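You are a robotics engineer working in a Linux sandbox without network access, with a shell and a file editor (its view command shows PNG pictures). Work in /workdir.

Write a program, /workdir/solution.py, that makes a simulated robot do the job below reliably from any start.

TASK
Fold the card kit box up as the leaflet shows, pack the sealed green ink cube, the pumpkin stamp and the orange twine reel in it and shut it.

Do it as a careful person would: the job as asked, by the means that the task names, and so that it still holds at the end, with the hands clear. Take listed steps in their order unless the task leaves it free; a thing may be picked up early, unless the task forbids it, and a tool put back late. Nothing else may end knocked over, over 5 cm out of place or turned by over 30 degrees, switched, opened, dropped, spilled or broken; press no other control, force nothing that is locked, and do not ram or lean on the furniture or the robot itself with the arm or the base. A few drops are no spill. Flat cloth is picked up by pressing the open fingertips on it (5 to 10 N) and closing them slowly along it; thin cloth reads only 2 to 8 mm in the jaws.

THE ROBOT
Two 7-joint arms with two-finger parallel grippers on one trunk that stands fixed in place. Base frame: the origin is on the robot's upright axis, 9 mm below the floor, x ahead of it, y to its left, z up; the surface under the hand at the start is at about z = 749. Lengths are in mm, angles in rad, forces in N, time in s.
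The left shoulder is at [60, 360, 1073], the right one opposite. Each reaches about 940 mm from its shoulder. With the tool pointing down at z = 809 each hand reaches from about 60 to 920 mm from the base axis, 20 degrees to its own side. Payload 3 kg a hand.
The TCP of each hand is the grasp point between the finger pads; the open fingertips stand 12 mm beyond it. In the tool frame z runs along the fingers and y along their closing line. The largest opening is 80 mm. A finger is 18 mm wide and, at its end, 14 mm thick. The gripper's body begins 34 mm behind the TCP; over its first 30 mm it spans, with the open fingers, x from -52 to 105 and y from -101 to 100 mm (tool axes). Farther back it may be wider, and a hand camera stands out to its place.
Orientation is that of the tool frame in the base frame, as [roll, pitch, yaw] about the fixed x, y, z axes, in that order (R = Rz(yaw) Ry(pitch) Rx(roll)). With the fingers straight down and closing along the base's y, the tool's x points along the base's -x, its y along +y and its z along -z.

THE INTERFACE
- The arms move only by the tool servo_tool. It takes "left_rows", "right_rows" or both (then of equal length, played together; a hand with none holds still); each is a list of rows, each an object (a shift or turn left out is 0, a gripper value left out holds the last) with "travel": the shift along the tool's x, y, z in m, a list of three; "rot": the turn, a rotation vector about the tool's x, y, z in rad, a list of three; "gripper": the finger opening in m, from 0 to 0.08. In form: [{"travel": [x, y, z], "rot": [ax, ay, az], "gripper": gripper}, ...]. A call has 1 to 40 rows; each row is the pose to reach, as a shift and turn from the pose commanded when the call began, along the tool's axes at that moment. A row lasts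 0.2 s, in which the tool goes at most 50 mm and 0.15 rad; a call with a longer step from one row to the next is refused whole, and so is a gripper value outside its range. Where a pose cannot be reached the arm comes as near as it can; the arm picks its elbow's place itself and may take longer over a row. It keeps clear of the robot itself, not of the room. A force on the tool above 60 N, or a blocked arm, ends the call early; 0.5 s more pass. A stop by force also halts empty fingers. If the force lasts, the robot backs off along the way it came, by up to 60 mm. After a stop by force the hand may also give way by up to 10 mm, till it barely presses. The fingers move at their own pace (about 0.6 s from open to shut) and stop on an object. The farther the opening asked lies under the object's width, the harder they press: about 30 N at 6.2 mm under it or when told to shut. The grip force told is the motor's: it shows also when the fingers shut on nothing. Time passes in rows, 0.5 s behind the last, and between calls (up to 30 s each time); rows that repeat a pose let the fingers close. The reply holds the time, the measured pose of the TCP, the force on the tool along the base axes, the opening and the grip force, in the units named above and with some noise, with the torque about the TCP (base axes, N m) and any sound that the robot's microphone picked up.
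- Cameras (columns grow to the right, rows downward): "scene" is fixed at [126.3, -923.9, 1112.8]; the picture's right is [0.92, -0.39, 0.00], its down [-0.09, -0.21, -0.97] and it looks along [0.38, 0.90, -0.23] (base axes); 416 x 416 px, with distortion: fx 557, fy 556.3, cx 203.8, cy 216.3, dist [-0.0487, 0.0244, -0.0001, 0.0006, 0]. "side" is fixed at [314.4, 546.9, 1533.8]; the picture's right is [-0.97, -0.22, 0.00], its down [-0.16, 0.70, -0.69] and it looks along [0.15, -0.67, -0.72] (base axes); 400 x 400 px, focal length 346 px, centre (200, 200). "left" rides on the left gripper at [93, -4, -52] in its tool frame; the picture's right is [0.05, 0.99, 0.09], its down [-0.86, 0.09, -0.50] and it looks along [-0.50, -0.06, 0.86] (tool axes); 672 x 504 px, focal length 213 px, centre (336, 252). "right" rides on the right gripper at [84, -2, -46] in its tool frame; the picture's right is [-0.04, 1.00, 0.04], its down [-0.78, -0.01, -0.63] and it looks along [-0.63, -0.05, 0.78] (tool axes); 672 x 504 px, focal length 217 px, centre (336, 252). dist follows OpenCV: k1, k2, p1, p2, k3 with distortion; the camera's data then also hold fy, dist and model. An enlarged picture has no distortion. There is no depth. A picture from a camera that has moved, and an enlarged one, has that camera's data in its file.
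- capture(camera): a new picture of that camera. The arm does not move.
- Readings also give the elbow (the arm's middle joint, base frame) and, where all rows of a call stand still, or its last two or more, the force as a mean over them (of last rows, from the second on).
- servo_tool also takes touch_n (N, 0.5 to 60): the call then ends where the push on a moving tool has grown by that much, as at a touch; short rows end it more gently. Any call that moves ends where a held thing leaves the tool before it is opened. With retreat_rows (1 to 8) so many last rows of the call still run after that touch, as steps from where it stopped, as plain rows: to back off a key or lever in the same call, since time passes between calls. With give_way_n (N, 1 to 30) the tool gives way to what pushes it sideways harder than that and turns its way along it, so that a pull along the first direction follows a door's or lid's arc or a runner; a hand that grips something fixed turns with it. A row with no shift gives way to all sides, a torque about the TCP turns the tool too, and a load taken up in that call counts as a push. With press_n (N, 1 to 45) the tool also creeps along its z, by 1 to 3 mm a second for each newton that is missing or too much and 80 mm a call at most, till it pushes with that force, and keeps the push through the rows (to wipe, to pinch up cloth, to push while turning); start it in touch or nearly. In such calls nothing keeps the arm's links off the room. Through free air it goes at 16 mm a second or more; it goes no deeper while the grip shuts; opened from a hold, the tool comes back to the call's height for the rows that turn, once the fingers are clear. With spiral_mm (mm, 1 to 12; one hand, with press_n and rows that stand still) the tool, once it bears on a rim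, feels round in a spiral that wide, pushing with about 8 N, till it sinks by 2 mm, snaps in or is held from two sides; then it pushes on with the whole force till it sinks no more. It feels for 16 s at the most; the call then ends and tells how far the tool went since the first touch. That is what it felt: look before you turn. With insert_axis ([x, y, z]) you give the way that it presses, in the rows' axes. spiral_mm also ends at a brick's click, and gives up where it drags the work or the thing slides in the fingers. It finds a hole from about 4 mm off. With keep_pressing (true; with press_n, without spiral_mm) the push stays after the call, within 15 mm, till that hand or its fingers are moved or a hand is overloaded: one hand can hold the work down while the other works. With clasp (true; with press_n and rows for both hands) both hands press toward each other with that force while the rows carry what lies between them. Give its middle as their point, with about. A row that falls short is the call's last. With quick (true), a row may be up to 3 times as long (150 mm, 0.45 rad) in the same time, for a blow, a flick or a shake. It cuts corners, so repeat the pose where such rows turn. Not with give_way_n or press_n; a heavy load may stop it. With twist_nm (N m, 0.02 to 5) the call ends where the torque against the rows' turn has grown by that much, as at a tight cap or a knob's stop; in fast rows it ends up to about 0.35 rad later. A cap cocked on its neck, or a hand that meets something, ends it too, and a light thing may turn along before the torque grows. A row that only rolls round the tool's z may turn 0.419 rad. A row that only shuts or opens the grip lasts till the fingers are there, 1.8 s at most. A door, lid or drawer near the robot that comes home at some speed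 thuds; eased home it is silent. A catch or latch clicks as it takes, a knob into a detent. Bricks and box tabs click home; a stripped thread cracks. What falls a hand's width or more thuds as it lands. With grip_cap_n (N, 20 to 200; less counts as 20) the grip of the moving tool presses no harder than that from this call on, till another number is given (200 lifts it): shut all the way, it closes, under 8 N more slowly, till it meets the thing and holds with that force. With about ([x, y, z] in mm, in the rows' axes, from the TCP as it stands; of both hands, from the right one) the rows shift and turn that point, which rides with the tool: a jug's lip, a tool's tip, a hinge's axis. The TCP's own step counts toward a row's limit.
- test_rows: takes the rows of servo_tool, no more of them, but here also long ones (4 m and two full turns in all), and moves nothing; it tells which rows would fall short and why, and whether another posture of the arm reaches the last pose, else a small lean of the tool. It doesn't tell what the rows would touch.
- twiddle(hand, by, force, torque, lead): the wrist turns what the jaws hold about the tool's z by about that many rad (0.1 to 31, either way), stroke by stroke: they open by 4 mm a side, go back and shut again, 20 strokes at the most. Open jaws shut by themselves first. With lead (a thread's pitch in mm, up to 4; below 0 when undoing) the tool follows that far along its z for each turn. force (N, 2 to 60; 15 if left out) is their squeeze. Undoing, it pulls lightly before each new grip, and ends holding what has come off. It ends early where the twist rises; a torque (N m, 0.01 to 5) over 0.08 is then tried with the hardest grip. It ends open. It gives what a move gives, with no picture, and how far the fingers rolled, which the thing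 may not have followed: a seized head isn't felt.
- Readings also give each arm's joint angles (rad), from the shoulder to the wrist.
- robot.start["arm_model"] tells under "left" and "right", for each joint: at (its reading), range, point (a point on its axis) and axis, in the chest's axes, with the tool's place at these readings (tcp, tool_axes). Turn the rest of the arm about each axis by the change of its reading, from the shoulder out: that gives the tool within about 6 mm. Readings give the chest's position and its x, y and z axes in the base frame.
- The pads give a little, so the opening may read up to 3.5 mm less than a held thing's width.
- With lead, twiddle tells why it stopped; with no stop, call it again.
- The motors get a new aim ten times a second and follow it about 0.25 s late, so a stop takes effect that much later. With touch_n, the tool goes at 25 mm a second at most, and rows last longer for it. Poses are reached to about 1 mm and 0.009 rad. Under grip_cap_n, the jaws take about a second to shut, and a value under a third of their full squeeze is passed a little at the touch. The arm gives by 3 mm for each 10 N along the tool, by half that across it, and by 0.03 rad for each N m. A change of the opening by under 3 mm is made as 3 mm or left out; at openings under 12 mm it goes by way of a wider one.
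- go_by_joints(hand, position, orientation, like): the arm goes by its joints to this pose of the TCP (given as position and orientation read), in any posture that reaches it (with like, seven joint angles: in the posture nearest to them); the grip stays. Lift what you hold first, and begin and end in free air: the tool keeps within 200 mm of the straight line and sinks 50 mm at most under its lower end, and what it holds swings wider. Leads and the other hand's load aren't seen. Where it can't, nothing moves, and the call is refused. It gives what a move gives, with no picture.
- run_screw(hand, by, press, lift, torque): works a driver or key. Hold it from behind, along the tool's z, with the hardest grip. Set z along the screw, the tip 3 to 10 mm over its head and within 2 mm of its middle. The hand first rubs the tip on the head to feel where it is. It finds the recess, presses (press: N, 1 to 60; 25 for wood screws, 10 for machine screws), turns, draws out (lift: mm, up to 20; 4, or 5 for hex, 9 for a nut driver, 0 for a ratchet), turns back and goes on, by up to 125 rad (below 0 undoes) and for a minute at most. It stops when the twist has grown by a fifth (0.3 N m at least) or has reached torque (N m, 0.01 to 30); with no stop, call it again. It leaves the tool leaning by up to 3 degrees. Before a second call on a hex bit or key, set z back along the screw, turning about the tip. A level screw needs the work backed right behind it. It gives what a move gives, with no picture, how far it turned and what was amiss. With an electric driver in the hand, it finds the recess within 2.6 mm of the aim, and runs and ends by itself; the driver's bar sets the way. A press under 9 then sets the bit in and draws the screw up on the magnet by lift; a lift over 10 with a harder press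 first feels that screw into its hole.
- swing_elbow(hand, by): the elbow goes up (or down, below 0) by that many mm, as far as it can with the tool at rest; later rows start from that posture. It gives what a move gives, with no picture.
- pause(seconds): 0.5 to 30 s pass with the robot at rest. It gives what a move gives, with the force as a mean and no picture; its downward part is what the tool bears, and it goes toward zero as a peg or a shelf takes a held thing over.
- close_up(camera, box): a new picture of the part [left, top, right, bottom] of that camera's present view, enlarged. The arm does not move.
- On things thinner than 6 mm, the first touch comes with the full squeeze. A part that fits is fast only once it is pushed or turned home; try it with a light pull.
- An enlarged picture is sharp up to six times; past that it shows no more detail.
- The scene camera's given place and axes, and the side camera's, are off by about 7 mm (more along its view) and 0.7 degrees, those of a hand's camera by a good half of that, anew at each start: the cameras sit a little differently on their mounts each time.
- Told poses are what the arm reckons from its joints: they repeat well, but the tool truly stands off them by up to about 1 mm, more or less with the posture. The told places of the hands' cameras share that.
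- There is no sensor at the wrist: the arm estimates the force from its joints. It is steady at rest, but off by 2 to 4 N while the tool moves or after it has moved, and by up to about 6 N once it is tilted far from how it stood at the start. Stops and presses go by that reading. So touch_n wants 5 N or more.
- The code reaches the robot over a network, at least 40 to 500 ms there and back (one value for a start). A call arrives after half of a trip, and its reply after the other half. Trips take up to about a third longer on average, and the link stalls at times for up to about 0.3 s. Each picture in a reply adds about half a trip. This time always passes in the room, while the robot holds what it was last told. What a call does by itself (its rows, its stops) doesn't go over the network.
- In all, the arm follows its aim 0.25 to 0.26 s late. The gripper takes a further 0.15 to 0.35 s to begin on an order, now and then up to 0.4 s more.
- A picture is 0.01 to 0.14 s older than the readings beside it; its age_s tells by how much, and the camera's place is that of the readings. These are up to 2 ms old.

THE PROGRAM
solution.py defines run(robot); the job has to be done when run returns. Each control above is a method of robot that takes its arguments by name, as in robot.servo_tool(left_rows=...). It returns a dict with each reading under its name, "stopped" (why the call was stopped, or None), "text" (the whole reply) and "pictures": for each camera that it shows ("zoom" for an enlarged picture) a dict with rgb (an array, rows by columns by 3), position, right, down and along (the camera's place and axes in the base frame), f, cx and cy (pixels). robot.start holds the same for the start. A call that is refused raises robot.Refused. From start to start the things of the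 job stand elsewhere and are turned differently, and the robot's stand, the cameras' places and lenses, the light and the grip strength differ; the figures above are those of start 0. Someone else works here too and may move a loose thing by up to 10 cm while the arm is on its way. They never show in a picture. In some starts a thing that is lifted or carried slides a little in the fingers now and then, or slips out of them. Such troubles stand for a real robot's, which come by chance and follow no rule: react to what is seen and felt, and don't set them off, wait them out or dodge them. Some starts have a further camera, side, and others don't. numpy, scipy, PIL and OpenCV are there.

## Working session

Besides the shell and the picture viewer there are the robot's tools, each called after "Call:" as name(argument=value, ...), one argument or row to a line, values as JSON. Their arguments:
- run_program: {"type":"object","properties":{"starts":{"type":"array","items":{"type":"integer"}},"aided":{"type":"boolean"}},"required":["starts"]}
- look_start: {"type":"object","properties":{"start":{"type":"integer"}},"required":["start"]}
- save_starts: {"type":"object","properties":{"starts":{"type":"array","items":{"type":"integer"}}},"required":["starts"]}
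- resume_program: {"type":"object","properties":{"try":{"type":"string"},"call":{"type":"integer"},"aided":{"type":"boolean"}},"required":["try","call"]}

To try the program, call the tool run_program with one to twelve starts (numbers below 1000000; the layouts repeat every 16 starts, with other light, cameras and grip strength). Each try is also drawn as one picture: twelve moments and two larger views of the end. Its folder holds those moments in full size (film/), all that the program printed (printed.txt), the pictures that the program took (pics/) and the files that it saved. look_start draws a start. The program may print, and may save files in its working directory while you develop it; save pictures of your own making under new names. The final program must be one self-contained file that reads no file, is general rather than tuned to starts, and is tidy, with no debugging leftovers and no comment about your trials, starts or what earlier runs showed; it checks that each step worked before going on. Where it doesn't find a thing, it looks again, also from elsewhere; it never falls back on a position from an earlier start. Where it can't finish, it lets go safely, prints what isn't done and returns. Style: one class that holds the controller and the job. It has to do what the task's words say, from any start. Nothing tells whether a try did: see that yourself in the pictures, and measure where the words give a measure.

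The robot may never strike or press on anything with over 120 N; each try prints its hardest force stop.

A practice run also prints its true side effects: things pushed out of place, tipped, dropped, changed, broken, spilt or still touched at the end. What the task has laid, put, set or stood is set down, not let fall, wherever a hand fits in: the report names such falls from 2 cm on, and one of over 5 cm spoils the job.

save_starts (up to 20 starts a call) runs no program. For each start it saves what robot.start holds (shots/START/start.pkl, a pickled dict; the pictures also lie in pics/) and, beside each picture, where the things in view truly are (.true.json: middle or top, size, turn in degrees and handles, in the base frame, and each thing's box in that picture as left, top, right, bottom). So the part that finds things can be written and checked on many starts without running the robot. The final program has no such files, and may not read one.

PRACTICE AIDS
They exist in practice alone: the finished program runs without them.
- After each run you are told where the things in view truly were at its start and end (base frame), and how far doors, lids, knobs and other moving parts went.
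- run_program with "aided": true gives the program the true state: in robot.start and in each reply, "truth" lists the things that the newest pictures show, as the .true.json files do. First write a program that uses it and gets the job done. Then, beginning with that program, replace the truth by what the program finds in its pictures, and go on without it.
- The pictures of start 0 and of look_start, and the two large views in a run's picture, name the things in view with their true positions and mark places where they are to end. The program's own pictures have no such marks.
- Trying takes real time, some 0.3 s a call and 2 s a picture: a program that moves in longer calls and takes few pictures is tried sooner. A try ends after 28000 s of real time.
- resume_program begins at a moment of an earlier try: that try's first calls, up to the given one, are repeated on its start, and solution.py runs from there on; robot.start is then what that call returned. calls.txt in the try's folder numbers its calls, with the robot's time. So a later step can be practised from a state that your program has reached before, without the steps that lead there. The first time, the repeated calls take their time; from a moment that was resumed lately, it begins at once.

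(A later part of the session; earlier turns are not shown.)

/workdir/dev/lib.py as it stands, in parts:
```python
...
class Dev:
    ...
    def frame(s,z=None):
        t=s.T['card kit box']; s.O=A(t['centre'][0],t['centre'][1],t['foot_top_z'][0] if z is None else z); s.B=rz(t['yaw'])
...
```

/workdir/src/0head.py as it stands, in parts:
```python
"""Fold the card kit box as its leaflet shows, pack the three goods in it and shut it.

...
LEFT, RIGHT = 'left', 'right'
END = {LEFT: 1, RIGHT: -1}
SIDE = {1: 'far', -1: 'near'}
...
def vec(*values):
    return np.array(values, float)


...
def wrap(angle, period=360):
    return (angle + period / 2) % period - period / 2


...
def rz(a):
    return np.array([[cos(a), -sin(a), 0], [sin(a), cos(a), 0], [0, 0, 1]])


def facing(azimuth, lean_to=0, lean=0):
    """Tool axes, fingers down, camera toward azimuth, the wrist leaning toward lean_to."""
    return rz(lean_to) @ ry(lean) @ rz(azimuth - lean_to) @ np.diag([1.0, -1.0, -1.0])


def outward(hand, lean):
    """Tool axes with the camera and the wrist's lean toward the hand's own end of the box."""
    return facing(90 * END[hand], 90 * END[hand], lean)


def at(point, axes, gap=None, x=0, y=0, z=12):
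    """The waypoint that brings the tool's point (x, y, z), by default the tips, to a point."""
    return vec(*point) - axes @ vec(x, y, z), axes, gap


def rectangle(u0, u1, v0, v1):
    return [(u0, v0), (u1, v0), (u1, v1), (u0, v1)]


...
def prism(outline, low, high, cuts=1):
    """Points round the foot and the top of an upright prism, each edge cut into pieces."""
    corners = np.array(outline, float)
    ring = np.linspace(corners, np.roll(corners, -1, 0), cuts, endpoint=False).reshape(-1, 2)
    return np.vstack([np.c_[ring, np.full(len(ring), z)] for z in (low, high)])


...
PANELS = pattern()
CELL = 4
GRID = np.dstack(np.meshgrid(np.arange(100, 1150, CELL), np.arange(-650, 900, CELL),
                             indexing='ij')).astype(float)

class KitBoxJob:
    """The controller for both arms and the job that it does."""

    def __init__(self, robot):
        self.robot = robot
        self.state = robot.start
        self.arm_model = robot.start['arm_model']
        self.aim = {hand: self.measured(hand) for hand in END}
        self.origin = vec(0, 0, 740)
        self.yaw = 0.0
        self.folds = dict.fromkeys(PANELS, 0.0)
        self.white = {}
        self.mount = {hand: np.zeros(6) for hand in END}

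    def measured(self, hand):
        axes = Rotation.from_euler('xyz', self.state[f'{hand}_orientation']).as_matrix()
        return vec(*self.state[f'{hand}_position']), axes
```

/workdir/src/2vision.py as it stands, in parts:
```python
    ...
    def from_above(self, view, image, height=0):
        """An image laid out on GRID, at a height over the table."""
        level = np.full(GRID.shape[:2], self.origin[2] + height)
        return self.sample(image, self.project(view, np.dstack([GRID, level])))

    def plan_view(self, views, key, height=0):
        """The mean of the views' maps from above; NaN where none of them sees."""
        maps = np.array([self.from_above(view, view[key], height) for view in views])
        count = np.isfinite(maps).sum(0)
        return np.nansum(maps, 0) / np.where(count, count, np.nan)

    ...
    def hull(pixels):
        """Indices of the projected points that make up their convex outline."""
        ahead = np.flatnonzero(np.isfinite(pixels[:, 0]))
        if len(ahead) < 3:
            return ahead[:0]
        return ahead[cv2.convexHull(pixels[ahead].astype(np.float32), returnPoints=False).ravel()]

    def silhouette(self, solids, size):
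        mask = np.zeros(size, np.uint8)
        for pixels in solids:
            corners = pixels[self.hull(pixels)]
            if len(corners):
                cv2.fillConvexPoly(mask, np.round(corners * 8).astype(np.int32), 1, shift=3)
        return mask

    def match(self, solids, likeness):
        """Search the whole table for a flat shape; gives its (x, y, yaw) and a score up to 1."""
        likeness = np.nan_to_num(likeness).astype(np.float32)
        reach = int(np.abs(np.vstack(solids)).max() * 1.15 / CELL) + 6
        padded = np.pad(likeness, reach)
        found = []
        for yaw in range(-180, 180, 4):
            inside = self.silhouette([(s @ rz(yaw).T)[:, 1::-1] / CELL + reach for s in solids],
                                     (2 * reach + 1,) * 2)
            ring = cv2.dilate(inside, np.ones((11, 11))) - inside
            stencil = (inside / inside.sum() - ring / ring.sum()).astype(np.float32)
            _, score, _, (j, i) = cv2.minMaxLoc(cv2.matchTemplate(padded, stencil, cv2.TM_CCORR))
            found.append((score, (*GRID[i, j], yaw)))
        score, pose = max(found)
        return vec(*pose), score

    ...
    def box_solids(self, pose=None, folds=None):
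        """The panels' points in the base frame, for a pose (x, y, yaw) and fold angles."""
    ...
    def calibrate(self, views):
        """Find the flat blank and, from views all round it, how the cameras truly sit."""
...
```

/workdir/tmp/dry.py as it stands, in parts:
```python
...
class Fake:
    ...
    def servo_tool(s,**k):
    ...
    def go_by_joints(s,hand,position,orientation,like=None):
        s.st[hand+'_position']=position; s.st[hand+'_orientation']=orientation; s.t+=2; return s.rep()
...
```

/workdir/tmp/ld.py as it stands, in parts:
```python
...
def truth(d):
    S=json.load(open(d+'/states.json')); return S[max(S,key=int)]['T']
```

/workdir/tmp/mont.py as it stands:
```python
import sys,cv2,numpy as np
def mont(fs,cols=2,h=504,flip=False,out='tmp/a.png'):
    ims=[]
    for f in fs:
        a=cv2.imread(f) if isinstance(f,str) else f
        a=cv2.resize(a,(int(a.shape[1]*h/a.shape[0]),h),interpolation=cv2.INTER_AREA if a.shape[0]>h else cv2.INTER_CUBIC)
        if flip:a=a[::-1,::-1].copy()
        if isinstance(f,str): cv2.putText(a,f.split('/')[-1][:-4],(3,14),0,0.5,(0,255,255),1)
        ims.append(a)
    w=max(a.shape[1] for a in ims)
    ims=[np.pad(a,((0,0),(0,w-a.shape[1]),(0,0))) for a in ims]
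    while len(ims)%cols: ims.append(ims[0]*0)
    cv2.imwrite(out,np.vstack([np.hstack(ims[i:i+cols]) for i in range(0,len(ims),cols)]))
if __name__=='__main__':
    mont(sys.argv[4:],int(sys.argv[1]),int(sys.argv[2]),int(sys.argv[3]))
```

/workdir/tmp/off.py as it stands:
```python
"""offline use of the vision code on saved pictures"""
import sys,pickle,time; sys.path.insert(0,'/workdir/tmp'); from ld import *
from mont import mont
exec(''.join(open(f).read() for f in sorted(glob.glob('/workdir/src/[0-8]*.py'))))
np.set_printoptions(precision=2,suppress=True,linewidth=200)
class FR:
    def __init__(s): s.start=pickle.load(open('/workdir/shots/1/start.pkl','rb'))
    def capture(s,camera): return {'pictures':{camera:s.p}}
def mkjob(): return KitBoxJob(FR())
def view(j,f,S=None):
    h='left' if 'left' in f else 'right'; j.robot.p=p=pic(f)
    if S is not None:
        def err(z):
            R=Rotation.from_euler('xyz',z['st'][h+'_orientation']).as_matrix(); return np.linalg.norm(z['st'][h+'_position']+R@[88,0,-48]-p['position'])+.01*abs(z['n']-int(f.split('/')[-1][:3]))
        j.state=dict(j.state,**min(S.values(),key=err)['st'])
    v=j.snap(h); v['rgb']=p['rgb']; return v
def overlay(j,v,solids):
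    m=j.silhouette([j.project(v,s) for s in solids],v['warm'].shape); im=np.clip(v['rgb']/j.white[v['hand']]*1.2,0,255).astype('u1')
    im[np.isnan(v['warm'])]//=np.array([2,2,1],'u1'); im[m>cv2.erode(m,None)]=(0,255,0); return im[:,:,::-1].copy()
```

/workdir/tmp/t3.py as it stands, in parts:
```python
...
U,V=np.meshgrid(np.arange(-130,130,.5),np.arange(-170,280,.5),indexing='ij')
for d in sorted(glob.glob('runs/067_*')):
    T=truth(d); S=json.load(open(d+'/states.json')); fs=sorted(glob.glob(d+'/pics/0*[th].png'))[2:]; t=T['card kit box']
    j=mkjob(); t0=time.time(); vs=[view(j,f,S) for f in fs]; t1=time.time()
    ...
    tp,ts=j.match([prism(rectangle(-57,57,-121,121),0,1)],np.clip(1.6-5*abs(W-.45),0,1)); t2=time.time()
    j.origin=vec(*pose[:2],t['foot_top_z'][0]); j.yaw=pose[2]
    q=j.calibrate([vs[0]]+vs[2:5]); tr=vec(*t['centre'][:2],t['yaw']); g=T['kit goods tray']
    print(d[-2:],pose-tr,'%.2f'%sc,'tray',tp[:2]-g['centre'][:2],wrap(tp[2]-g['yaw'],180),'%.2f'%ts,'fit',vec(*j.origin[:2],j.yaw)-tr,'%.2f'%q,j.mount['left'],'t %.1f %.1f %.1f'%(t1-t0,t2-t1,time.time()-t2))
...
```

```bash
cd /workdir && python3 - <<'E'
s=open('src/0head.py').read()
s=s[:s.index("    def measured(self, hand):")]
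s=s.replace('''        self.mount = {hand: np.zeros(6) for hand in END}
''','''        self.mount = {hand: np.zeros(6) for hand in END}
        self.tray = None
        self.clearance = {}
''')
s=s.replace('''

class KitBoxJob:''','''
# Two-finger pushes on the flat blank's rim: u, v, direction, finger gap, and the lever of the
# push about the blank's centroid, which decides how sharply the blank turns as it slides.
CENTROID, GYRATION = 47j, 118
PUSHES = [(k * u, v, 90 + k * (direction - 90), gap, k * lever) for k in SIDE
          for u, v, direction, gap, lever in (
              (117, 35, 181, 80, 0), (117, -42, 179, 80, -112), (118, 0, 180, 80, -50),
              (105.3, 181, 180, 30, 134), (0, -157.5, 90, 80, 0), (0, -157.5, 90, 80, 28),
              (0, 263.5, 270, 76, 0), (0, 263.5, 270, 76, 28))]


class KitBoxJob:''')
open('src/0head.py','w').write(s)
s=open('src/2vision.py').read()
s=s.replace("def match(self, solids, likeness):","def match(self, solids, likeness, allowed=True):")
s=s.replace("""            _, score, _, (j, i) = cv2.minMaxLoc(cv2.matchTemplate(padded, stencil, cv2.TM_CCORR))
""","""            scores = cv2.matchTemplate(padded, stencil, cv2.TM_CCORR) * allowed
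            _, score, _, (j, i) = cv2.minMaxLoc(scores)
""")
s+='''    def search_blank(self, views):
        """Look for the flat blank all over the table."""
        likeness = np.clip(1.5 - 2.5 * abs(self.plan_view(views, 'warm') - 1), 0, 1)
        pose, score = self.match([prism(panel[3], 0, 0) for panel in PANELS.values()], likeness)
        if score > 0.6:
            self.origin[:2], self.yaw = pose[:2], pose[2]
        return score > 0.6

    def search_tray(self, views):
        """Look for the cream tray round the greenest spot, which is the ink cube."""
        green = cv2.blur(np.nan_to_num(self.plan_view(views, 'green', 20)), (7, 7))
        cube = GRID[np.unravel_index(green.argmax(), green.shape)]
        likeness = np.clip(1.6 - 5 * abs(self.plan_view(views, 'warm', 6) - 0.45), 0, 1)
        pose, score = self.match([TRAY], likeness, np.linalg.norm(GRID - cube, axis=2) < 130)
        if score > 0.35:
            self.tray = pose
        return score > 0.35

    def map_table(self, views):
        """Distance maps to the tray, to tall things (leaflet, wall) and to the table's rim."""
        def cover(solids, margin):
            cells = [(solid[:, :2] - GRID[0, 0])[:, ::-1] / CELL for solid in solids]
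            return distance(self.silhouette(cells, GRID.shape[:2]) > 0) <= margin

        def distance(taken):
            return cv2.distanceTransform((~taken).astype(np.uint8), cv2.DIST_L2, 5) * CELL

        tray = [TRAY @ rz(self.tray[2]).T + self.tray]
        rough = np.fmax.reduce([self.from_above(view, view['rough']) for view in views]) > 0.024
        rough &= ~cover(self.box_solids(), 16) & ~cover(tray, 40)
        _, labels, stats, _ = cv2.connectedComponentsWithStats(rough.astype(np.uint8))
        rough &= stats[labels, cv2.CC_STAT_AREA] > 15
        near = GRID[..., 0] < 460
        self.clearance = {'tray': distance(cover(tray, 0)), 'tall': distance(rough & ~near),
                          'rim': distance(np.logical_or.accumulate((rough & near)[::-1])[::-1])}

    def room(self, kind, spots):
        """Clearance at spots on the table that are given as complex numbers x + iy."""
        cells = np.round((np.stack([spots.real, spots.imag], -1) - GRID[0, 0]) / CELL).astype(int)
        cells = np.clip(cells, 0, np.subtract(GRID.shape[:2], 1))
        return self.clearance[kind][cells[..., 0], cells[..., 1]]

'''
open('src/2vision.py','w').write(s)
s=open('src/0head.py').read().replace("CELL = 4\n","TRAY = prism(rectangle(-57, 57, -121, 121), 0, 0)\nCELL = 4\n"); open('src/0head.py','w').write(s)
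E
cat > src/1motion.py <<'E'
    # ------------------------------------------------------------------ moving

    def measured(self, hand):
        axes = Rotation.from_euler('xyz', self.state[f'{hand}_orientation']).as_matrix()
        return vec(*self.state[f'{hand}_position']), axes

    def pose(self, hand, measured=False):
        """A hand's commanded or measured pose in the box's frame."""
        position, axes = self.measured(hand) if measured else self.aim[hand]
        return rz(-self.yaw) @ (position - self.origin), rz(-self.yaw) @ axes

    def in_base(self, waypoint):
        return self.origin + rz(self.yaw) @ waypoint[0], rz(self.yaw) @ waypoint[1]

    def over(self, x, y, height, azimuth, gap=None):
        """The waypoint with the fingertips straight over a base-frame spot on the table."""
        spot = rz(-self.yaw) @ vec(x - self.origin[0], y - self.origin[1], height)
        return at(spot, facing(azimuth - self.yaw), gap)

    def shifted(self, hand, du=0, dv=0, dz=0, gap=None):
        position, axes = self.pose(hand)
        return position + (du, dv, dz), axes, gap

    def force(self, hand):
        return rz(-self.yaw) @ self.state[f'{hand}_wrist_force']

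    def gap(self, hand):
        return self.state[f'{hand}_finger_gap']

    def interpolate(self, waypoints, speed):
        """Base-frame poses, one for each row; the hands reach their waypoints together."""
        paths = {hand: [(*self.aim[hand], None)] for hand in waypoints}
        for i in range(max(map(len, waypoints.values()))):
            legs = []
            for hand, points in waypoints.items():
                point = points[min(i, len(points) - 1)]
                position, axes = self.in_base(point)
                begin, turned, _ = paths[hand][-1]
                turn = Rotation.from_matrix(turned.T @ axes).as_rotvec()
                legs.append((hand, begin, turned, position - begin, turn, point[2]))
            count = 1 + int(max(max(np.linalg.norm(leg[3]) / (speed * 0.2),
                                    np.linalg.norm(leg[4]) / 0.14) for leg in legs))
            for hand, begin, turned, shift, turn, gap in legs:
                for share in np.arange(1, count + 1) / count:
                    axes = turned @ Rotation.from_rotvec(turn * share).as_matrix()
                    paths[hand].append((begin + shift * share, axes, gap))
        return {hand: path[1:] for hand, path in paths.items()}

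    def move(self, left=(), right=(), speed=200, rest=0, **options):
        """Lead the hands through their waypoints.  Tells whether a touch ended the move."""
        waypoints = {hand: points for hand, points in ((LEFT, left), (RIGHT, right)) if points}
        paths = {hand: path + path[-1:] * rest
                 for hand, path in self.interpolate(waypoints, speed).items()}
        for first in range(0, max(map(len, paths.values())), 40):
            for hand, path in paths.items():
                begin, turned = self.aim[hand]
                options[f'{hand}_rows'] = rows = []
                for position, axes, gap in path[first:first + 40]:
                    rows.append({'travel': list(turned.T @ (position - begin) / 1000),
                                 'rot': list(Rotation.from_matrix(turned.T @ axes).as_rotvec())})
                    if gap is not None:
                        rows[-1]['gripper'] = gap / 1000
                    self.aim[hand] = position, axes
            self.state = self.robot.servo_tool(**options)
            text = self.state['text']
            if self.state['stopped'] or 'out of reach' in text:
                self.aim = {hand: self.measured(hand) for hand in END}
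                if 'as much as was asked' in text:
                    return True
                raise RuntimeError(self.state['stopped'] or 'a pose was out of reach')
        return False

    def go(self, hand, *waypoints, **options):
        return self.move(**{hand: waypoints}, **options)

    def kinematics(self, hand, joints):
        """The TCP, the tool's axes and the Jacobian for seven joint angles."""
        model = self.arm_model[hand]
        turn, shift, lines = np.eye(3), vec(*self.state['chest position']), []
        for axis, point, angle in zip(np.array(model['axis']), np.array(model['point']),
                                      joints - model['at']):
            lines.append((turn @ axis, turn @ point + shift))
            step = Rotation.from_rotvec(axis * angle).as_matrix()
            turn, shift = turn @ step, shift + turn @ (point - step @ point)
        tcp = turn @ model['tcp'] + shift
        jacobian = np.array([np.r_[np.cross(a, tcp - p) / 300, a] for a, p in lines]).T
        return tcp, turn @ np.transpose(model['tool_axes']), jacobian

    def posture_for(self, hand, position, axes, roll):
        """Joint angles that reach a pose with the forearm rolled so far, or None."""
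        low, high = np.transpose(self.arm_model[hand]['range'])
        for wrist in (-0.8, -2.6, 1.0):
            joints = vec(0, 0.8, 0.6, 2, roll, 0.6, wrist)
            for _ in range(60):
                tcp, turned, jacobian = self.kinematics(hand, joints)
                miss = np.r_[(position - tcp) / 300,
                             Rotation.from_matrix(axes @ turned.T).as_rotvec()]
                if np.linalg.norm(miss) < 1e-3:
                    return joints
                jacobian[:, 4] = 0
                step = jacobian.T @ np.linalg.solve(jacobian @ jacobian.T + 1e-4 * np.eye(6), miss)
                joints = np.clip(joints + step * min(1, 0.4 / abs(step).max()), low, high)
        return None

    def travel(self, hand, waypoint, roll=-0.9):
        """Go through free air by the joints, ending with the elbow out, clear of the other arm."""
        position, axes = self.in_base(waypoint)
        posture = {}
        for share in (1, 0.7, 0.4):
            joints = self.posture_for(hand, position, axes, roll * share)
            if joints is not None:
                posture['like'] = list(joints)
                break
        self.state = self.robot.go_by_joints(
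            hand=hand, position=list(position),
            orientation=list(Rotation.from_matrix(axes).as_euler('xyz')), **posture)
        self.aim[hand] = position, axes
        if self.state['stopped']:
            self.aim = {hand: self.measured(hand) for hand in END}
            raise RuntimeError(self.state['stopped'])

    def press(self, hand, waypoint, newtons):
        """Press straight down with a force, at the waypoint where the fingertips just touch."""
        position, axes, gap = waypoint
        self.go(hand, (position + (0, 0, 8), axes, gap))
        wanted = self.force(hand) + (0, 0, newtons)
        inward = rz(-self.yaw) @ (vec(*self.arm_model[hand]['point'][0]) - self.origin) - position
        inward = vec(*inward[:2], 0) / np.linalg.norm(inward[:2])
        self.go(hand, waypoint, (position + newtons * (0.1 * inward - (0, 0, 0.4)), axes, gap),
                speed=40)
        excess = self.force(hand) - wanted
        if np.linalg.norm(excess) > 4:
            mend = excess * (0.2, 0.2, 0.45) - 0.1 * inward * excess[2]
            self.go(hand, self.shifted(hand, *np.clip(mend, -8, 8)), speed=40)

    def release(self, hand, *onward):
        """Take a hand's push off without dragging what it holds, lift it and go on."""
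        position, axes = self.pose(hand, measured=True)[0], self.pose(hand)[1]
        self.go(hand, (position, axes, None), (position + (0, 0, 8), axes, None), speed=60)
        if onward:
            self.go(hand, *onward)

    def feel(self, hand, waypoint, depth=1.5):
        """Lower the fingers a little past a waypoint; gives how far over it they came to rest."""
        self.go(hand, (waypoint[0] - (0, 0, depth), *waypoint[1:]), speed=30)
        return self.pose(hand, measured=True)[0][2] - waypoint[0][2]

E
cat > src/3slide.py <<'E'
    # ------------------------------------------------------------------ laying out the blank

    def shoulder(self, hand):
        return complex(*self.arm_model[hand]['point'][0][:2])

    def centroid(self):
        return complex(*self.origin[:2]) + CENTROID * np.exp(1j * np.radians(self.yaw))

    def work_place(self):
        """The spot for the box's floor that leaves both hands room and lies in their reach."""
        spots = np.add.outer(np.arange(470, 561, 2), 1j * np.arange(90, 331, 2)).reshape(-1, 1)
        front = np.linspace(-130, 130, 14) - 150j
        far, near = 100 + 1j * np.arange(-120, 260, 20), -100 + 1j * np.arange(-60, 220, 20)
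        lack = sum(weight * np.maximum(need - self.room(kind, spots + rim).min(1), 0)
                   for kind, rim, need, weight in (('tray', front, 40, 5), ('tall', far, 112, 4),
                                                   ('rim', near, 45, 2)))
        spots = spots.ravel()
        return spots[np.argmin(lack + abs(spots.real - 525) + 0.2 * abs(spots.imag - 130))]

    @staticmethod
    def slid(push, length):
        """The shift of the blank's origin (in its own frame) and its turn (rad) under a push."""
        direction, lever = np.exp(1j * np.radians(push[2])), push[4] or 1e-6
        turn = length * lever / (GYRATION ** 2 + lever ** 2)
        pole = CENTROID + 1j * direction * GYRATION ** 2 / lever
        return pole * (1 - np.exp(1j * turn)), turn

    @staticmethod
    def misplacement(spot, yaw, goal):
        """How far a pose of the blank is from the work place, counted in mm."""
        return np.sqrt((spot - goal).real ** 2 + (0.6 * ((spot - goal).imag - 5)) ** 2
                       + (130 * wrap(yaw, 2 * np.pi)) ** 2)

    def plan_pushes(self, goal):
        """A beam search for few pushes that bring the blank to the goal; gives (push, length)s."""
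        corners = np.vstack([prism(panel[3], 0, 0) for panel in PANELS.values()])[:, :2]
        rim = prism(corners[self.hull(corners)], 0, 0, 2) @ (1, 1j, 0)
        rim = np.unique(rim)
        lengths = np.round(np.cumsum(np.linspace(3, 12, 40)))
        spot, yaw = np.array([complex(*self.origin[:2])]), np.radians([self.yaw])
        needs = {kind: min(12, self.room(kind, spot + rim * np.exp(1j * yaw)).min() - 2)
                 for kind in ('tray', 'tall')}
        beam, finished = [(0, 0, spot[0], yaw[0], [])], []
        for _ in range(6):
            _, cost, spot, yaw = (np.array([node[i] for node in beam])[:, None] for i in range(4))
            best = {}
            for push in PUSHES:
                shift, turn = self.slid(push, lengths)
                spots, yaws = spot + shift * np.exp(1j * yaw), yaw + turn
                turned = np.exp(1j * yaws)
                outline = spots[..., None] + rim * turned[..., None]
                middle = spots + CENTROID * turned
                hand = spots + turned * (complex(*push[:2]) - 18 * np.exp(1j * np.radians(push[2])))
                across = 1j * turned * np.exp(1j * np.radians(push[2]))
                free = ((abs(turn) < 1.25) & (abs(abs(hand - self.shoulder(LEFT)) - 515) < 245)
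                        & (self.room('rim', middle) > 100) & (middle.real > 400)
                        & (self.room('tall', hand) > 105) & (hand.imag < 560))
                for kind, need in needs.items():
                    free &= self.room(kind, outline).min(2) >= need
                for finger in (hand + k * across * (push[3] / 2 + 7) for k in SIDE):
                    free &= (self.room('tray', finger) > 24) & (self.room('rim', finger) > 0)
                miss = self.misplacement(spots, yaws, goal)
                spent = cost + 3 + lengths / 100
                guide = spent + 0.5 * miss + 0.5 * abs(middle - CENTROID - goal)
                for i, j in np.argwhere(np.logical_and.accumulate(free, 1)):
                    size = 6 if miss[i, j] < 40 else 25
                    key = tuple(np.round(vec(spots[i, j].real, spots[i, j].imag,
                                             130 * yaws[i, j]) / size)), size
                    if key not in best or guide[i, j] < best[key][0]:
                        best[key] = (guide[i, j], spent[i, j], spots[i, j], yaws[i, j],
                                     beam[i][4] + [(push, lengths[j])], miss[i, j])
            beam = sorted(best.values(), key=lambda node: node[0])[:200]
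            finished += [(node[1] + max(node[5], 3), node[4]) for node in beam]
            if not beam or beam[0][5] < 4:
                break
        if not finished:
            raise RuntimeError('there is no room to slide the blank')
        return min(finished, key=lambda plan: plan[0])[1]

E
cat > tmp/t4.py <<'E'
from off import *
ims=[]
for d in sorted(glob.glob('runs/067_*')):
    T=truth(d); S=json.load(open(d+'/states.json')); fs=sorted(glob.glob(d+'/pics/0*[th].png'))[2:]; t=T['card kit box']
    j=mkjob(); vs=[view(j,f,S) for f in fs[:5]]
    j.search_blank(vs[:2]); j.origin[2]=t['foot_top_z'][0]; j.calibrate(vs); j.search_tray(vs[:2]); j.map_table(vs[:2]); g=j.work_place()
    t0=time.time(); plan=j.plan_pushes(g); t0=time.time()-t0
    im=np.dstack([j.clearance[k]==0 for k in('rim','tray','tall')]).astype('u1')*200
    px=lambda s:(s[:,:2]-GRID[0,0])[:,::-1]/CELL
    for n,(p,L) in enumerate([(None,0)]+plan):
        if p:
            a=complex(*j.origin[:2])+complex(*p[:2])*np.exp(1j*np.radians(j.yaw)); cv2.circle(im,px(np.array([[a.real,a.imag]]))[0].astype(int),2,(0,255,255),-1)
            s,tu=j.slid(p,L); s*=np.exp(1j*np.radians(j.yaw)); j.origin[:2]+=s.real,s.imag; j.yaw+=np.degrees(tu)
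        m=j.silhouette([px(s) for s in j.box_solids()],GRID.shape[:2]); im[m>cv2.erode(m,None)]=(255,255,255) if n==len(plan) else (0,128,255) if n==0 else (110,110,110)
    print(d[-2:],j.tray[:2]-T['kit goods tray']['centre'][:2],g,j.origin[:2],'%.1f t%.1f'%(j.yaw,t0),[(p[0],p[1],p[4],int(L)) for p,L in plan])
    im=im[::-1,::-1].copy(); cv2.putText(im,d[-2:],(3,15),0,.6,(255,255,0),2); ims.append(im)
mont(ims,4,263)
j.origin=vec(525,130,740); j.yaw=0
for w in (at((0,40,0),outward(LEFT,12)),at((-70,204,0),outward(LEFT,0)),at((0,250,0),facing(180)),at((0,160,70),outward(LEFT,42)),at((118,255,90),facing(127))):
    q=j.posture_for(LEFT,*j.in_base(w),-.9); m=j.arm_model[LEFT]; keep=m['tcp']; m['tcp']=m['point'][3]; print(q,j.kinematics(LEFT,np.r_[q[:3],m['at'][3:]])[0]); m['tcp']=keep
E
python3 tmp/t4.py
```

```text
16 [0. 2.] (514+130j) [511.39 136.63] 0.4 t1.0 [(-117, 35, 0, 300), (118, 0, -50, 221), (-105.3, 181, -134, 181), (0, -157.5, -28, 46)]
18 [ 4. -2.] (524+130j) [519.84 138.13] 0.7 t1.2 [(-105.3, 181, -134, 162), (117, -42, -112, 231), (0, 263.5, -28, 17)]
19 [-6.  2.] (524+130j) [522.83 134.65] -1.0 t1.0 [(-105.3, 181, -134, 136), (0, -157.5, -28, 119), (0, 263.5, -28, 136), (117, 35, 0, 26)]
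20 [ 2. -6.] (524+130j) [521.64 135.84] -0.6 t1.6 [(0, 263.5, -28, 26), (-105.3, 181, -134, 253), (117, -42, -112, 111), (-105.3, 181, -134, 46)]
21 [-1. -2.] (524+208j) [526.59 214.39] -0.5 t0.7 [(0, -157.5, 28, 136), (0, 263.5, 28, 104), (-117, -42, 112, 76)]
22 [ 2. -1.] (524+130j) [524.87 137.64] 1.0 t1.6 [(118, 0, -50, 35), (-105.3, 181, -134, 111), (0, -157.5, -28, 144), (0, 263.5, -28, 111), (-105.3, 181, -134, 26), (117, -42, -112, 21)]
24 [-2. -3.] (482+168j) [480.68 156.13] 0.1 t1.3 [(0, 263.5, -28, 89), (-105.3, 181, -134, 276), (117, -42, -112, 231), (0, 263.5, -28, 89), (-117, 35, 0, 57), (-105.3, 181, -134, 21)]
25 [ 3. -1.] (540+130j) [542.17 138.2 ] -0.5 t0.9 [(-117, -42, 112, 51), (117, 35, 0, 276), (-117, -42, 112, 162), (0, 263.5, 28, 153), (105.3, 181, 134, 89)]
27 [1. 0.] (524+320j) [526.54 324.82] -1.1 t1.0 [(-117, 35, 0, 104), (117, -42, -112, 127), (-105.3, 181, -134, 96), (-117, -42, 112, 63)]
28 [ 1. -2.] (524+130j) [523.51 136.47] -0.5 t1.4 [(117, 35, 0, 69), (-117, -42, 112, 96), (105.3, 181, 134, 96), (117, -42, -112, 35)]
29 [-2. -7.] (524+130j) [522.6  126.88] 0.7 t1.4 [(117, 35, 0, 76), (105.3, 181, 134, 242), (-118, 0, 50, 30)]
30 [ 1. -6.] (524+208j) [523.01 208.07] -0.4 t1.2 [(117, 35, 0, 136), (-117, -42, 112, 200), (0, 263.5, 28, 40), (105.3, 181, 134, 69)]
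[-0.53  0.75  0.71  2.31 -0.9   0.32 -0.67] [ 312.93  446.78 1260.41]
[-0.48  0.44  0.36  2.61 -0.9   0.19 -0.83] [ 254.46  429.   1326.  ]
[-0.73  0.58  0.54  2.39 -0.9   0.37  0.6 ] [ 261.73  483.19 1298.25]
[-1.5   1.31  1.19  2.4  -0.9   0.68 -1.21] [ 157.73  667.28 1125.15]
[-0.99  0.78  0.99  2.03 -0.9   0.84 -0.4 ] [ 256.96  535.14 1265.77]
```

View /workdir/tmp/a.png

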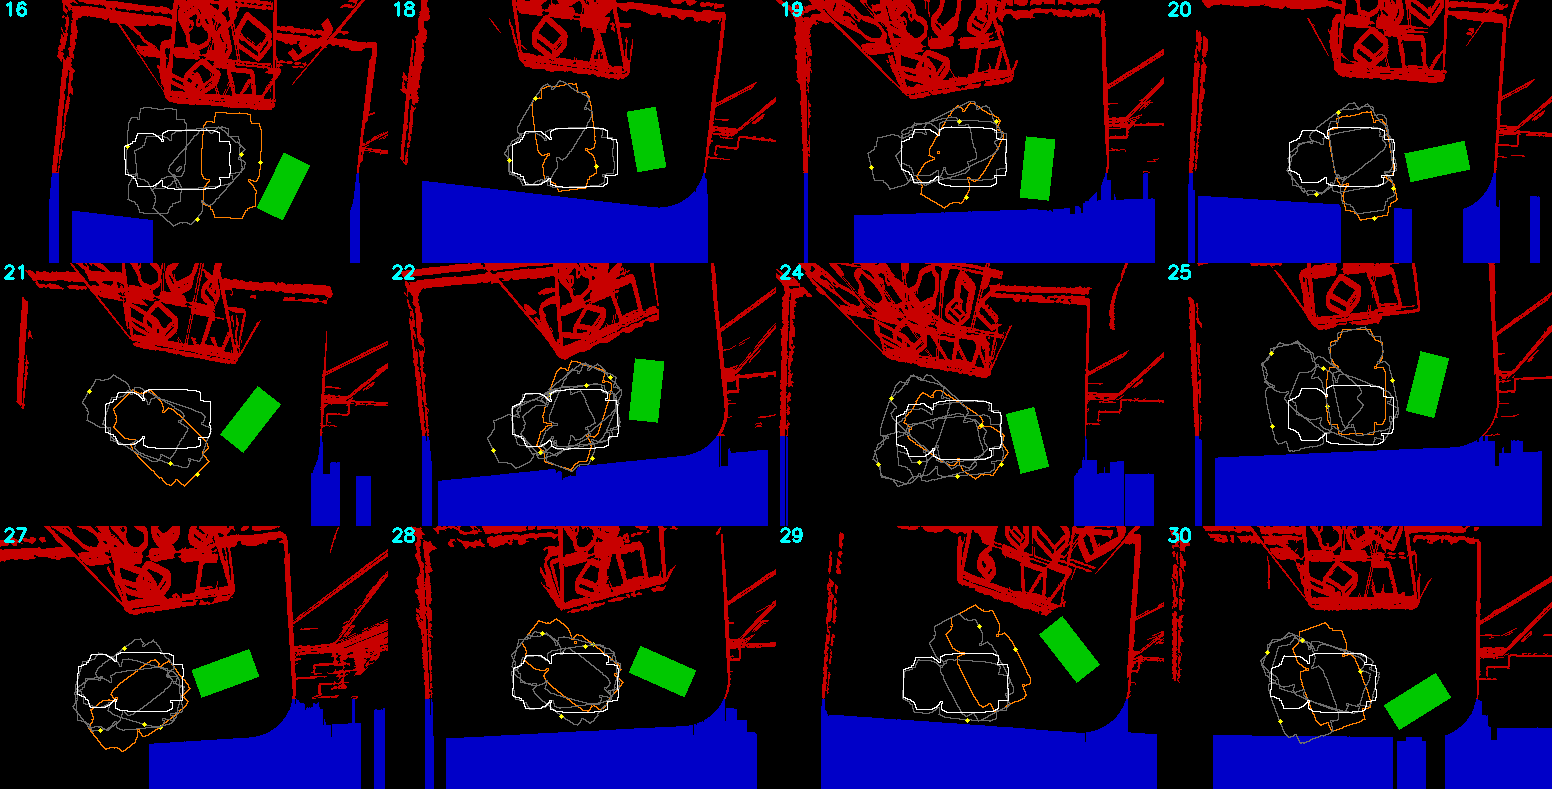

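```bash
cd /workdir && for r in 026 036 037 044 045; do echo "== $r"; sed -n '/^def main/,$p' runs/${r}_start1/solution.py; done; echo == 058; sed -n '/^def main/,$p' runs/058_start1/solution.py; tmp/p 26 | cut -c1-130; tmp/p 36 | cut -c1-130;  tmp/p 37 | cut -c1-130; tmp/p 44 | cut -c1-130
```

```text
== 026
def main(d):
    d.free()
    d.unhold('left'); d.hold('right'); d.side('left',1)
    d.ears()
    d.look()
== 036
def main(s):
    s.n=54; s.free()
    s.unhold('left'); s.hold('right'); s.hold_far(); s.unhold('right')
    s.crease_front(); s.look(); s.frame(735.3); s.roll()
== 037
def main(s):
    s.roll(False); s.lock(); s.look()
== 044
def main(s):
    h='right'; u=0
    Q=lambda z,g,l=0: at((u,3-66.5,z),ori(360,90,l),(0,0,12),g)
    def a(): print([s.T['card kit box '+k]['now'] for k in('front wall','wall top','inner wall')],s.st['right_gripper_force'])
    s.mv(h,[Q(70,40)]); s.mv(h,[Q(22,40)],tag='over')
    s.mv(h,[Q(22,0)],hold=3,tag='shut',grip_cap_n=20); a()
    for z in(16,10,5,0,-5): s.mv(h,[Q(z,0)],v=20,tag='down'); a()
    s.mv(h,[Q(12,0)],tag='up')
    s.mv(h,[Q(12,40)],hold=3,tag='open'); a()
    s.look()
== 045
def main(s):
    h='right'; s.frame(735.3)
    Q=lambda z,g,v=0: at((0,v+3-66.5,z),ori(360),(0,0,12),g)
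    s.mv(h,[Q(70,70)]); s.mv(h,[at((0,-62,70),s.upright(h,15)),at((0,-62,50),s.upright(h,15))])
    s.mv(h,[at((0,-62,31),s.upright(h,15))],v=40,tag='press')
    h='left'; R=s.upright(h,10)
    P=lambda a,z=24: at((-(75-44*sn(a)+11*cs(a)*-1*-1*0),63.5+44*cs(a)+9*sn(a),z),R,g=0)
    s.mv(h,[at((-40,110,80),R,g=0),at((-40,110,24),R)])
    for a in(90,110,120,130,145):
        s.mv(h,[P(a)],v=40,tag='a%d'%a)
        if np.linalg.norm(s.F(h))>14: break
    s.mv(h,[P(a)],hold=6); s.mv(h,[P(80),at((-30,105,24),R),at((-30,105,80),R)],tag='rel')
    s.look()
== 058
def main(s):
    s.back_ear(1); s.mv('left',[at((0,260,120),ori(90))])
    s.pull(60); s.wall(); s.flap(); s.place('left',at((0,280,90),s.upright('left'))); s.frame(735.3)
    s.release('right'); s.hold_lid(0); s.flap_over(); s.wing(1); s.wing(-1)
    s.release('right'); s.mv('right',s.shift('right',(0,-10,70))); s.look(); s.frame(735.3); s.wall(); s.raise_lid(); s.shut()
    s.mv('left',[s.shift('left',(0,0,8))],v=20,hold=10,tag='L off'); s.mv('left',[s.shift('left',(0,0,30))],v=20,hold=30,tag='L off'); s.look()
2 look: | Ls=55 Lbe=0 box[526, 203, 737],2,0
4 place: l[-1 44 50] F[-0 -0 -2] g69 | box[525, 204, 737],2,0
5 place: r[-120 -42 81] F[-0 -1 0] g0 | 
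9 hold: r[ 0 -42 16] F[-5 -7 24] g70 | 
11 pre: l[81 46 15] F[10 1 1] g71 | 
12 p1: l[76 47 34] F[10 2 0 ] g71 | Rs=28 box[524, 205, 737],2,0
13 rest: l[88 44 16 ] F[-0 -1 1] g69 | Rs=9
14 p2: l[41 44 42] F[10 -1 2 ] g51 | Rs=110 box[524, 206, 737],3,0
15 rel: l[77 45 83] F[-0 0 -0] g49 | Rs=59
18 ear: l[48 65 42] F[-1 1 -0] g0 | Rs=65 Rbe=116 box[524, 206, 737],2,0
19 rel: l[39 106 86] F[1 -0 -2] g0 | Rs=59 Rbe=62
22 ear: l[-49 66 42 ] F[-0 1 0] g0 | Ls=63 Rbe=62 Lbe=112 box[525, 206, 737],2,0
23 rel: l[-39 106 86] F[0 0 0] g0 | Ls=55 Lbe=60
26 hold: l[1 42 16] F[-5 2 26 ] g69 | Rs=59 box[524, 205, 737],2,0
29 ear: r[48 -65 41] F[-0 -3 -0] g0 | Rs=68 Rfe=109 box[525, 205, 737],2,0
30 rel: r[ 40 -107 87] F[-0 -1 -0] g0 | Rs=59 Rfe=58
33 ear: r[-48 -65 41] F[0 -2 -0] g0 | Ls=63 Lfe=107
34 rel: r[-40 -107 85] F[0 -2 -0] g0 | Ls=55 Lfe=58
36 look: | 
56 look: | Rs=59 Ls=55 Rfe=58 Lfe=58 Rbe=62 Lbe=60 box[525, 205, 737],2,0
58 place: l[0 41 52] F[0 1 -1] g69 | Rs=59
59 place: r[-39 -107 84] F[-0 -1 0] g0 | 
63 hold: r[ 0 -42 16] F[-5 -7 24] g69 | Rfe=58 box[525, 206, 737],2,0
65 side: l[39 22 34] F[7 1 4 ] g80 | Rs=88
66 hold side: l[39 22 20] F[5 1 22] g79 | Rs=89
68 place: r[-25 -134 104] F[0 -1 0] g69 | Rs=88 box[524, 206, 737],2,0
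223786825500121
71 pre: r[-24 -125 16] F[-2 -7 0] g60 | 
72 p1: r[-24 -125 21] F[-2 -7 -0] g60 | Rs=88 fw=2 wt=1 iw=1
73 pre2: r[-24 -125 16] F[-1 -7 0] g60 | Rs=88 fw=1
74 p2: r[-23 -110 47] F[-1 -7 2] g60 | fw=0 wt=27 iw=22 box[524, 207, 737],2,0
75 p3: r[-24 -97 50] F[0 -4 0] g60 | Rs=87 Rfe=58 fw=9 wt=33 iw=22
76 narrow: r[-24 -120 42] F[0 -2 -0] g10 | Rs=87 Rfe=58 fw=9 wt=38 iw=18
77 pinch: r[-24 -120 42] F[0 3 0] g2 | Rs=88 fw=9 wt=39 iw=21
78 k30: r[-25 -118 56] F[-2 -3 -9] g2 | Rs=85 Rfe=59 fw=13 wt=39 iw=16 bw=4 box[523, 206, 741],2,4
79 k60: r[-26 -99 74 ] F[-3 -0 -6] g2 | Rs=82 Ls=52 Rfe=82 Lfe=64 fw=54 wt=14 iw=4 bw=1 box[522, 207, 738],2,1
80 k90: r[-26 -72 80] F[-4 -4 -4] g2 | Rs=83 Ls=50 Rfe=88 Lfe=84 fw=83 wt=7 iw=-3 bw=0 box[522, 207, 737],2,0
81 k100: r[-26 -63 81] F[-6 -7 -2] g3 | Rs=83 Rfe=91 Lfe=92 fw=91 wt=7 iw=-8
83 rel: r[-25 -107 117] F[-1 1 -1] g40 | Rs=82 Rfe=79 Lfe=58 fw=44 wt=18 iw=1
85 look: | 
86 span: r[-82 -139 53] F[-2 -2 -0] g80 | Rs=82 Rfe=78 fw=44 box[521, 207, 737],2,0
87 up: r[-84 -71 52 ] F[-0 -4 1] g80 | Rs=82 Ls=50 Rfe=88 Lfe=86 fw=80 wt=22 iw=2
88 side in: r[-53 -68 53] F[-10 -3 4] g80 | Rs=82 Ls=84 Lfe=88 fw=80 wt=27 iw=4 box[521, 207, 737],3,0
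90 look: | Ls=84 fw=80 wt=27 iw=4
91 roll: r[-48 -62 53] F[-3 -5 0 ] g80 | Rs=82 Ls=91 Rfe=90 Lfe=90 fw=89 wt=27
92 roll: r[-45 -56 51] F[-7 -8 3] g80 | Rs=83 Ls=90 Rfe=95 Lfe=90 fw=91 wt=48 iw=11
93 roll: r[-41 -47 48] F[-8 -13 7] g80 | Rs=86 Ls=91 Rfe=100 Lfe=93 fw=91 wt=74 iw=9 bw=0 box[522, 207, 737],3,0
94 roll: r[-39 -40 49] F[-9 -19 18] g80 rot2 | Rs=88 Ls=91 Rfe=100 Lfe=99 fw=91 wt=82 iw=10 lid=-0 box[523, 209, 737],3,0
96 look: | Rs=88 Ls=91 Rfe=100 Lfe=99 wt=84 iw=12
92 roll: r[-46 -55 54] F[-5 -9 -0] g80 | Rs=83 Ls=91 Rfe=94 Lfe=90 Rbe=62 Lbe=60 fw=91 wt=41 iw=10 box[521, 207, 737],3,0
93 roll: r[-44 -40 52] F[-6 -8 1] g80 | Rs=84 Ls=92 Rfe=97 fw=91 wt=60 iw=14
94 roll: r[-41 -30 49] F[-6 -8 5] g80 | Rs=86 Ls=92 Rfe=99 fw=91 wt=74 iw=14
95 roll: r[-39 -25 44] F[-5 -5 7] g80 | Rs=90 Ls=92 Rfe=96 Lfe=90 fw=91 wt=89 iw=15
96 away: l[40 149 112] F[0 -1 -0] g79 | Rs=89 Ls=90 Rfe=90 Lfe=90 fw=90 wt=92 iw=12 box[523, 208, 737],2,0
97 over: r[-33 -24 55] F[0 -1 3] g80 | Rs=90 Ls=90 Rfe=90 Lfe=90 fw=91 wt=95 iw=13 box[524, 208, 737],3,0
98 swung: r[ 3 -71 52] F[-0 0 5] g80 | Rs=90 Ls=90 Rfe=90 Lfe=90 fw=90 wt=97 iw=14 box[528, 210, 737],5,0
99 down: r[ 3 -64 32] F[0 -0 3] g56 | Rfe=90 Lfe=90 Rbe=62 fw=91 wt=98 iw=27 box[528, 199, 737],4,0
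101 look: | Lbe=60 wt=98 iw=28 box[529, 191, 737],4,0
102 close: r[ 3 -63 30] F[-0 -2 4] g22 | Rfe=90 Lfe=90 fw=90 wt=97 iw=54 box[531, 200, 737],2,0
103 close: r[ 3 -63 30] F[0 -3 5] g18 | Rs=89 Ls=89 Rfe=90 Lfe=90 fw=90 wt=89 iw=70 box[531, 203, 737],2,0
104 close: r[ 3 -63 30] F[0 -2 5 ] g18 | fw=90 wt=88 iw=71
106 look: | fw=90 wt=88 iw=71
130 over: r[-0 -63 34] F[0 -2 -0] g40 | Rs=88 Ls=88 Rfe=90 Lfe=90 Rbe=62 Lbe=60 fw=90 wt=70 iw=107 bw=-0 lid=0 box[531, 207, 737],
131 shut: r[ 0 -63 34] F[0 -2 -0] g9 | Ls=88 Rfe=90 Lfe=90 fw=90 wt=72 iw=108 bw=0 lid=0 box[531, 208, 737],2,0
[89, 71, 108] 26
132 down: r[ 0 -63 33] F[-1 -4 11] g9 | wt=72 bw=-0
[89, 71, 108] 27
133 down: r[ 0 -63 33] F[-4 -7 24] g9 | Rfe=90 Lfe=90 fw=90
[90, 71, 108] 26
  ! ['heard: click, click']
134 down: r[ 0 -62 32] F[-7 -9 30] g9 | Rs=88 Ls=88 Rfe=90 Lfe=90 fw=90 wt=80 iw=101 bw=-0
[90, 79, 100] 21
135 down: r[ 1 -62 30 ] F[-7 -11 35] g9 | Rs=88 Ls=88 Rfe=90 Lfe=90 fw=90
[90, 79, 100] 21
136 down: r[ 2 -62 23] F[-6 -8 31] g9 | Rfe=90 Lfe=90 fw=90 wt=80 iw=101 lid=0 box[532, 208, 737],2,0
[90, 79, 100] 21
137 up: r[-0 -63 23] F[-0 -2 0 ] g9 | fw=90 bw=0 box[529, 207, 738],2,0
138 open: r[ 0 -63 23] F[0 -2 0] g40 | Rfe=90 Lfe=90 fw=89 wt=80 iw=99 bw=-0 lid=-0 box[529, 207, 737],2,0
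[89, 79, 99] 0
140 look: | 
```

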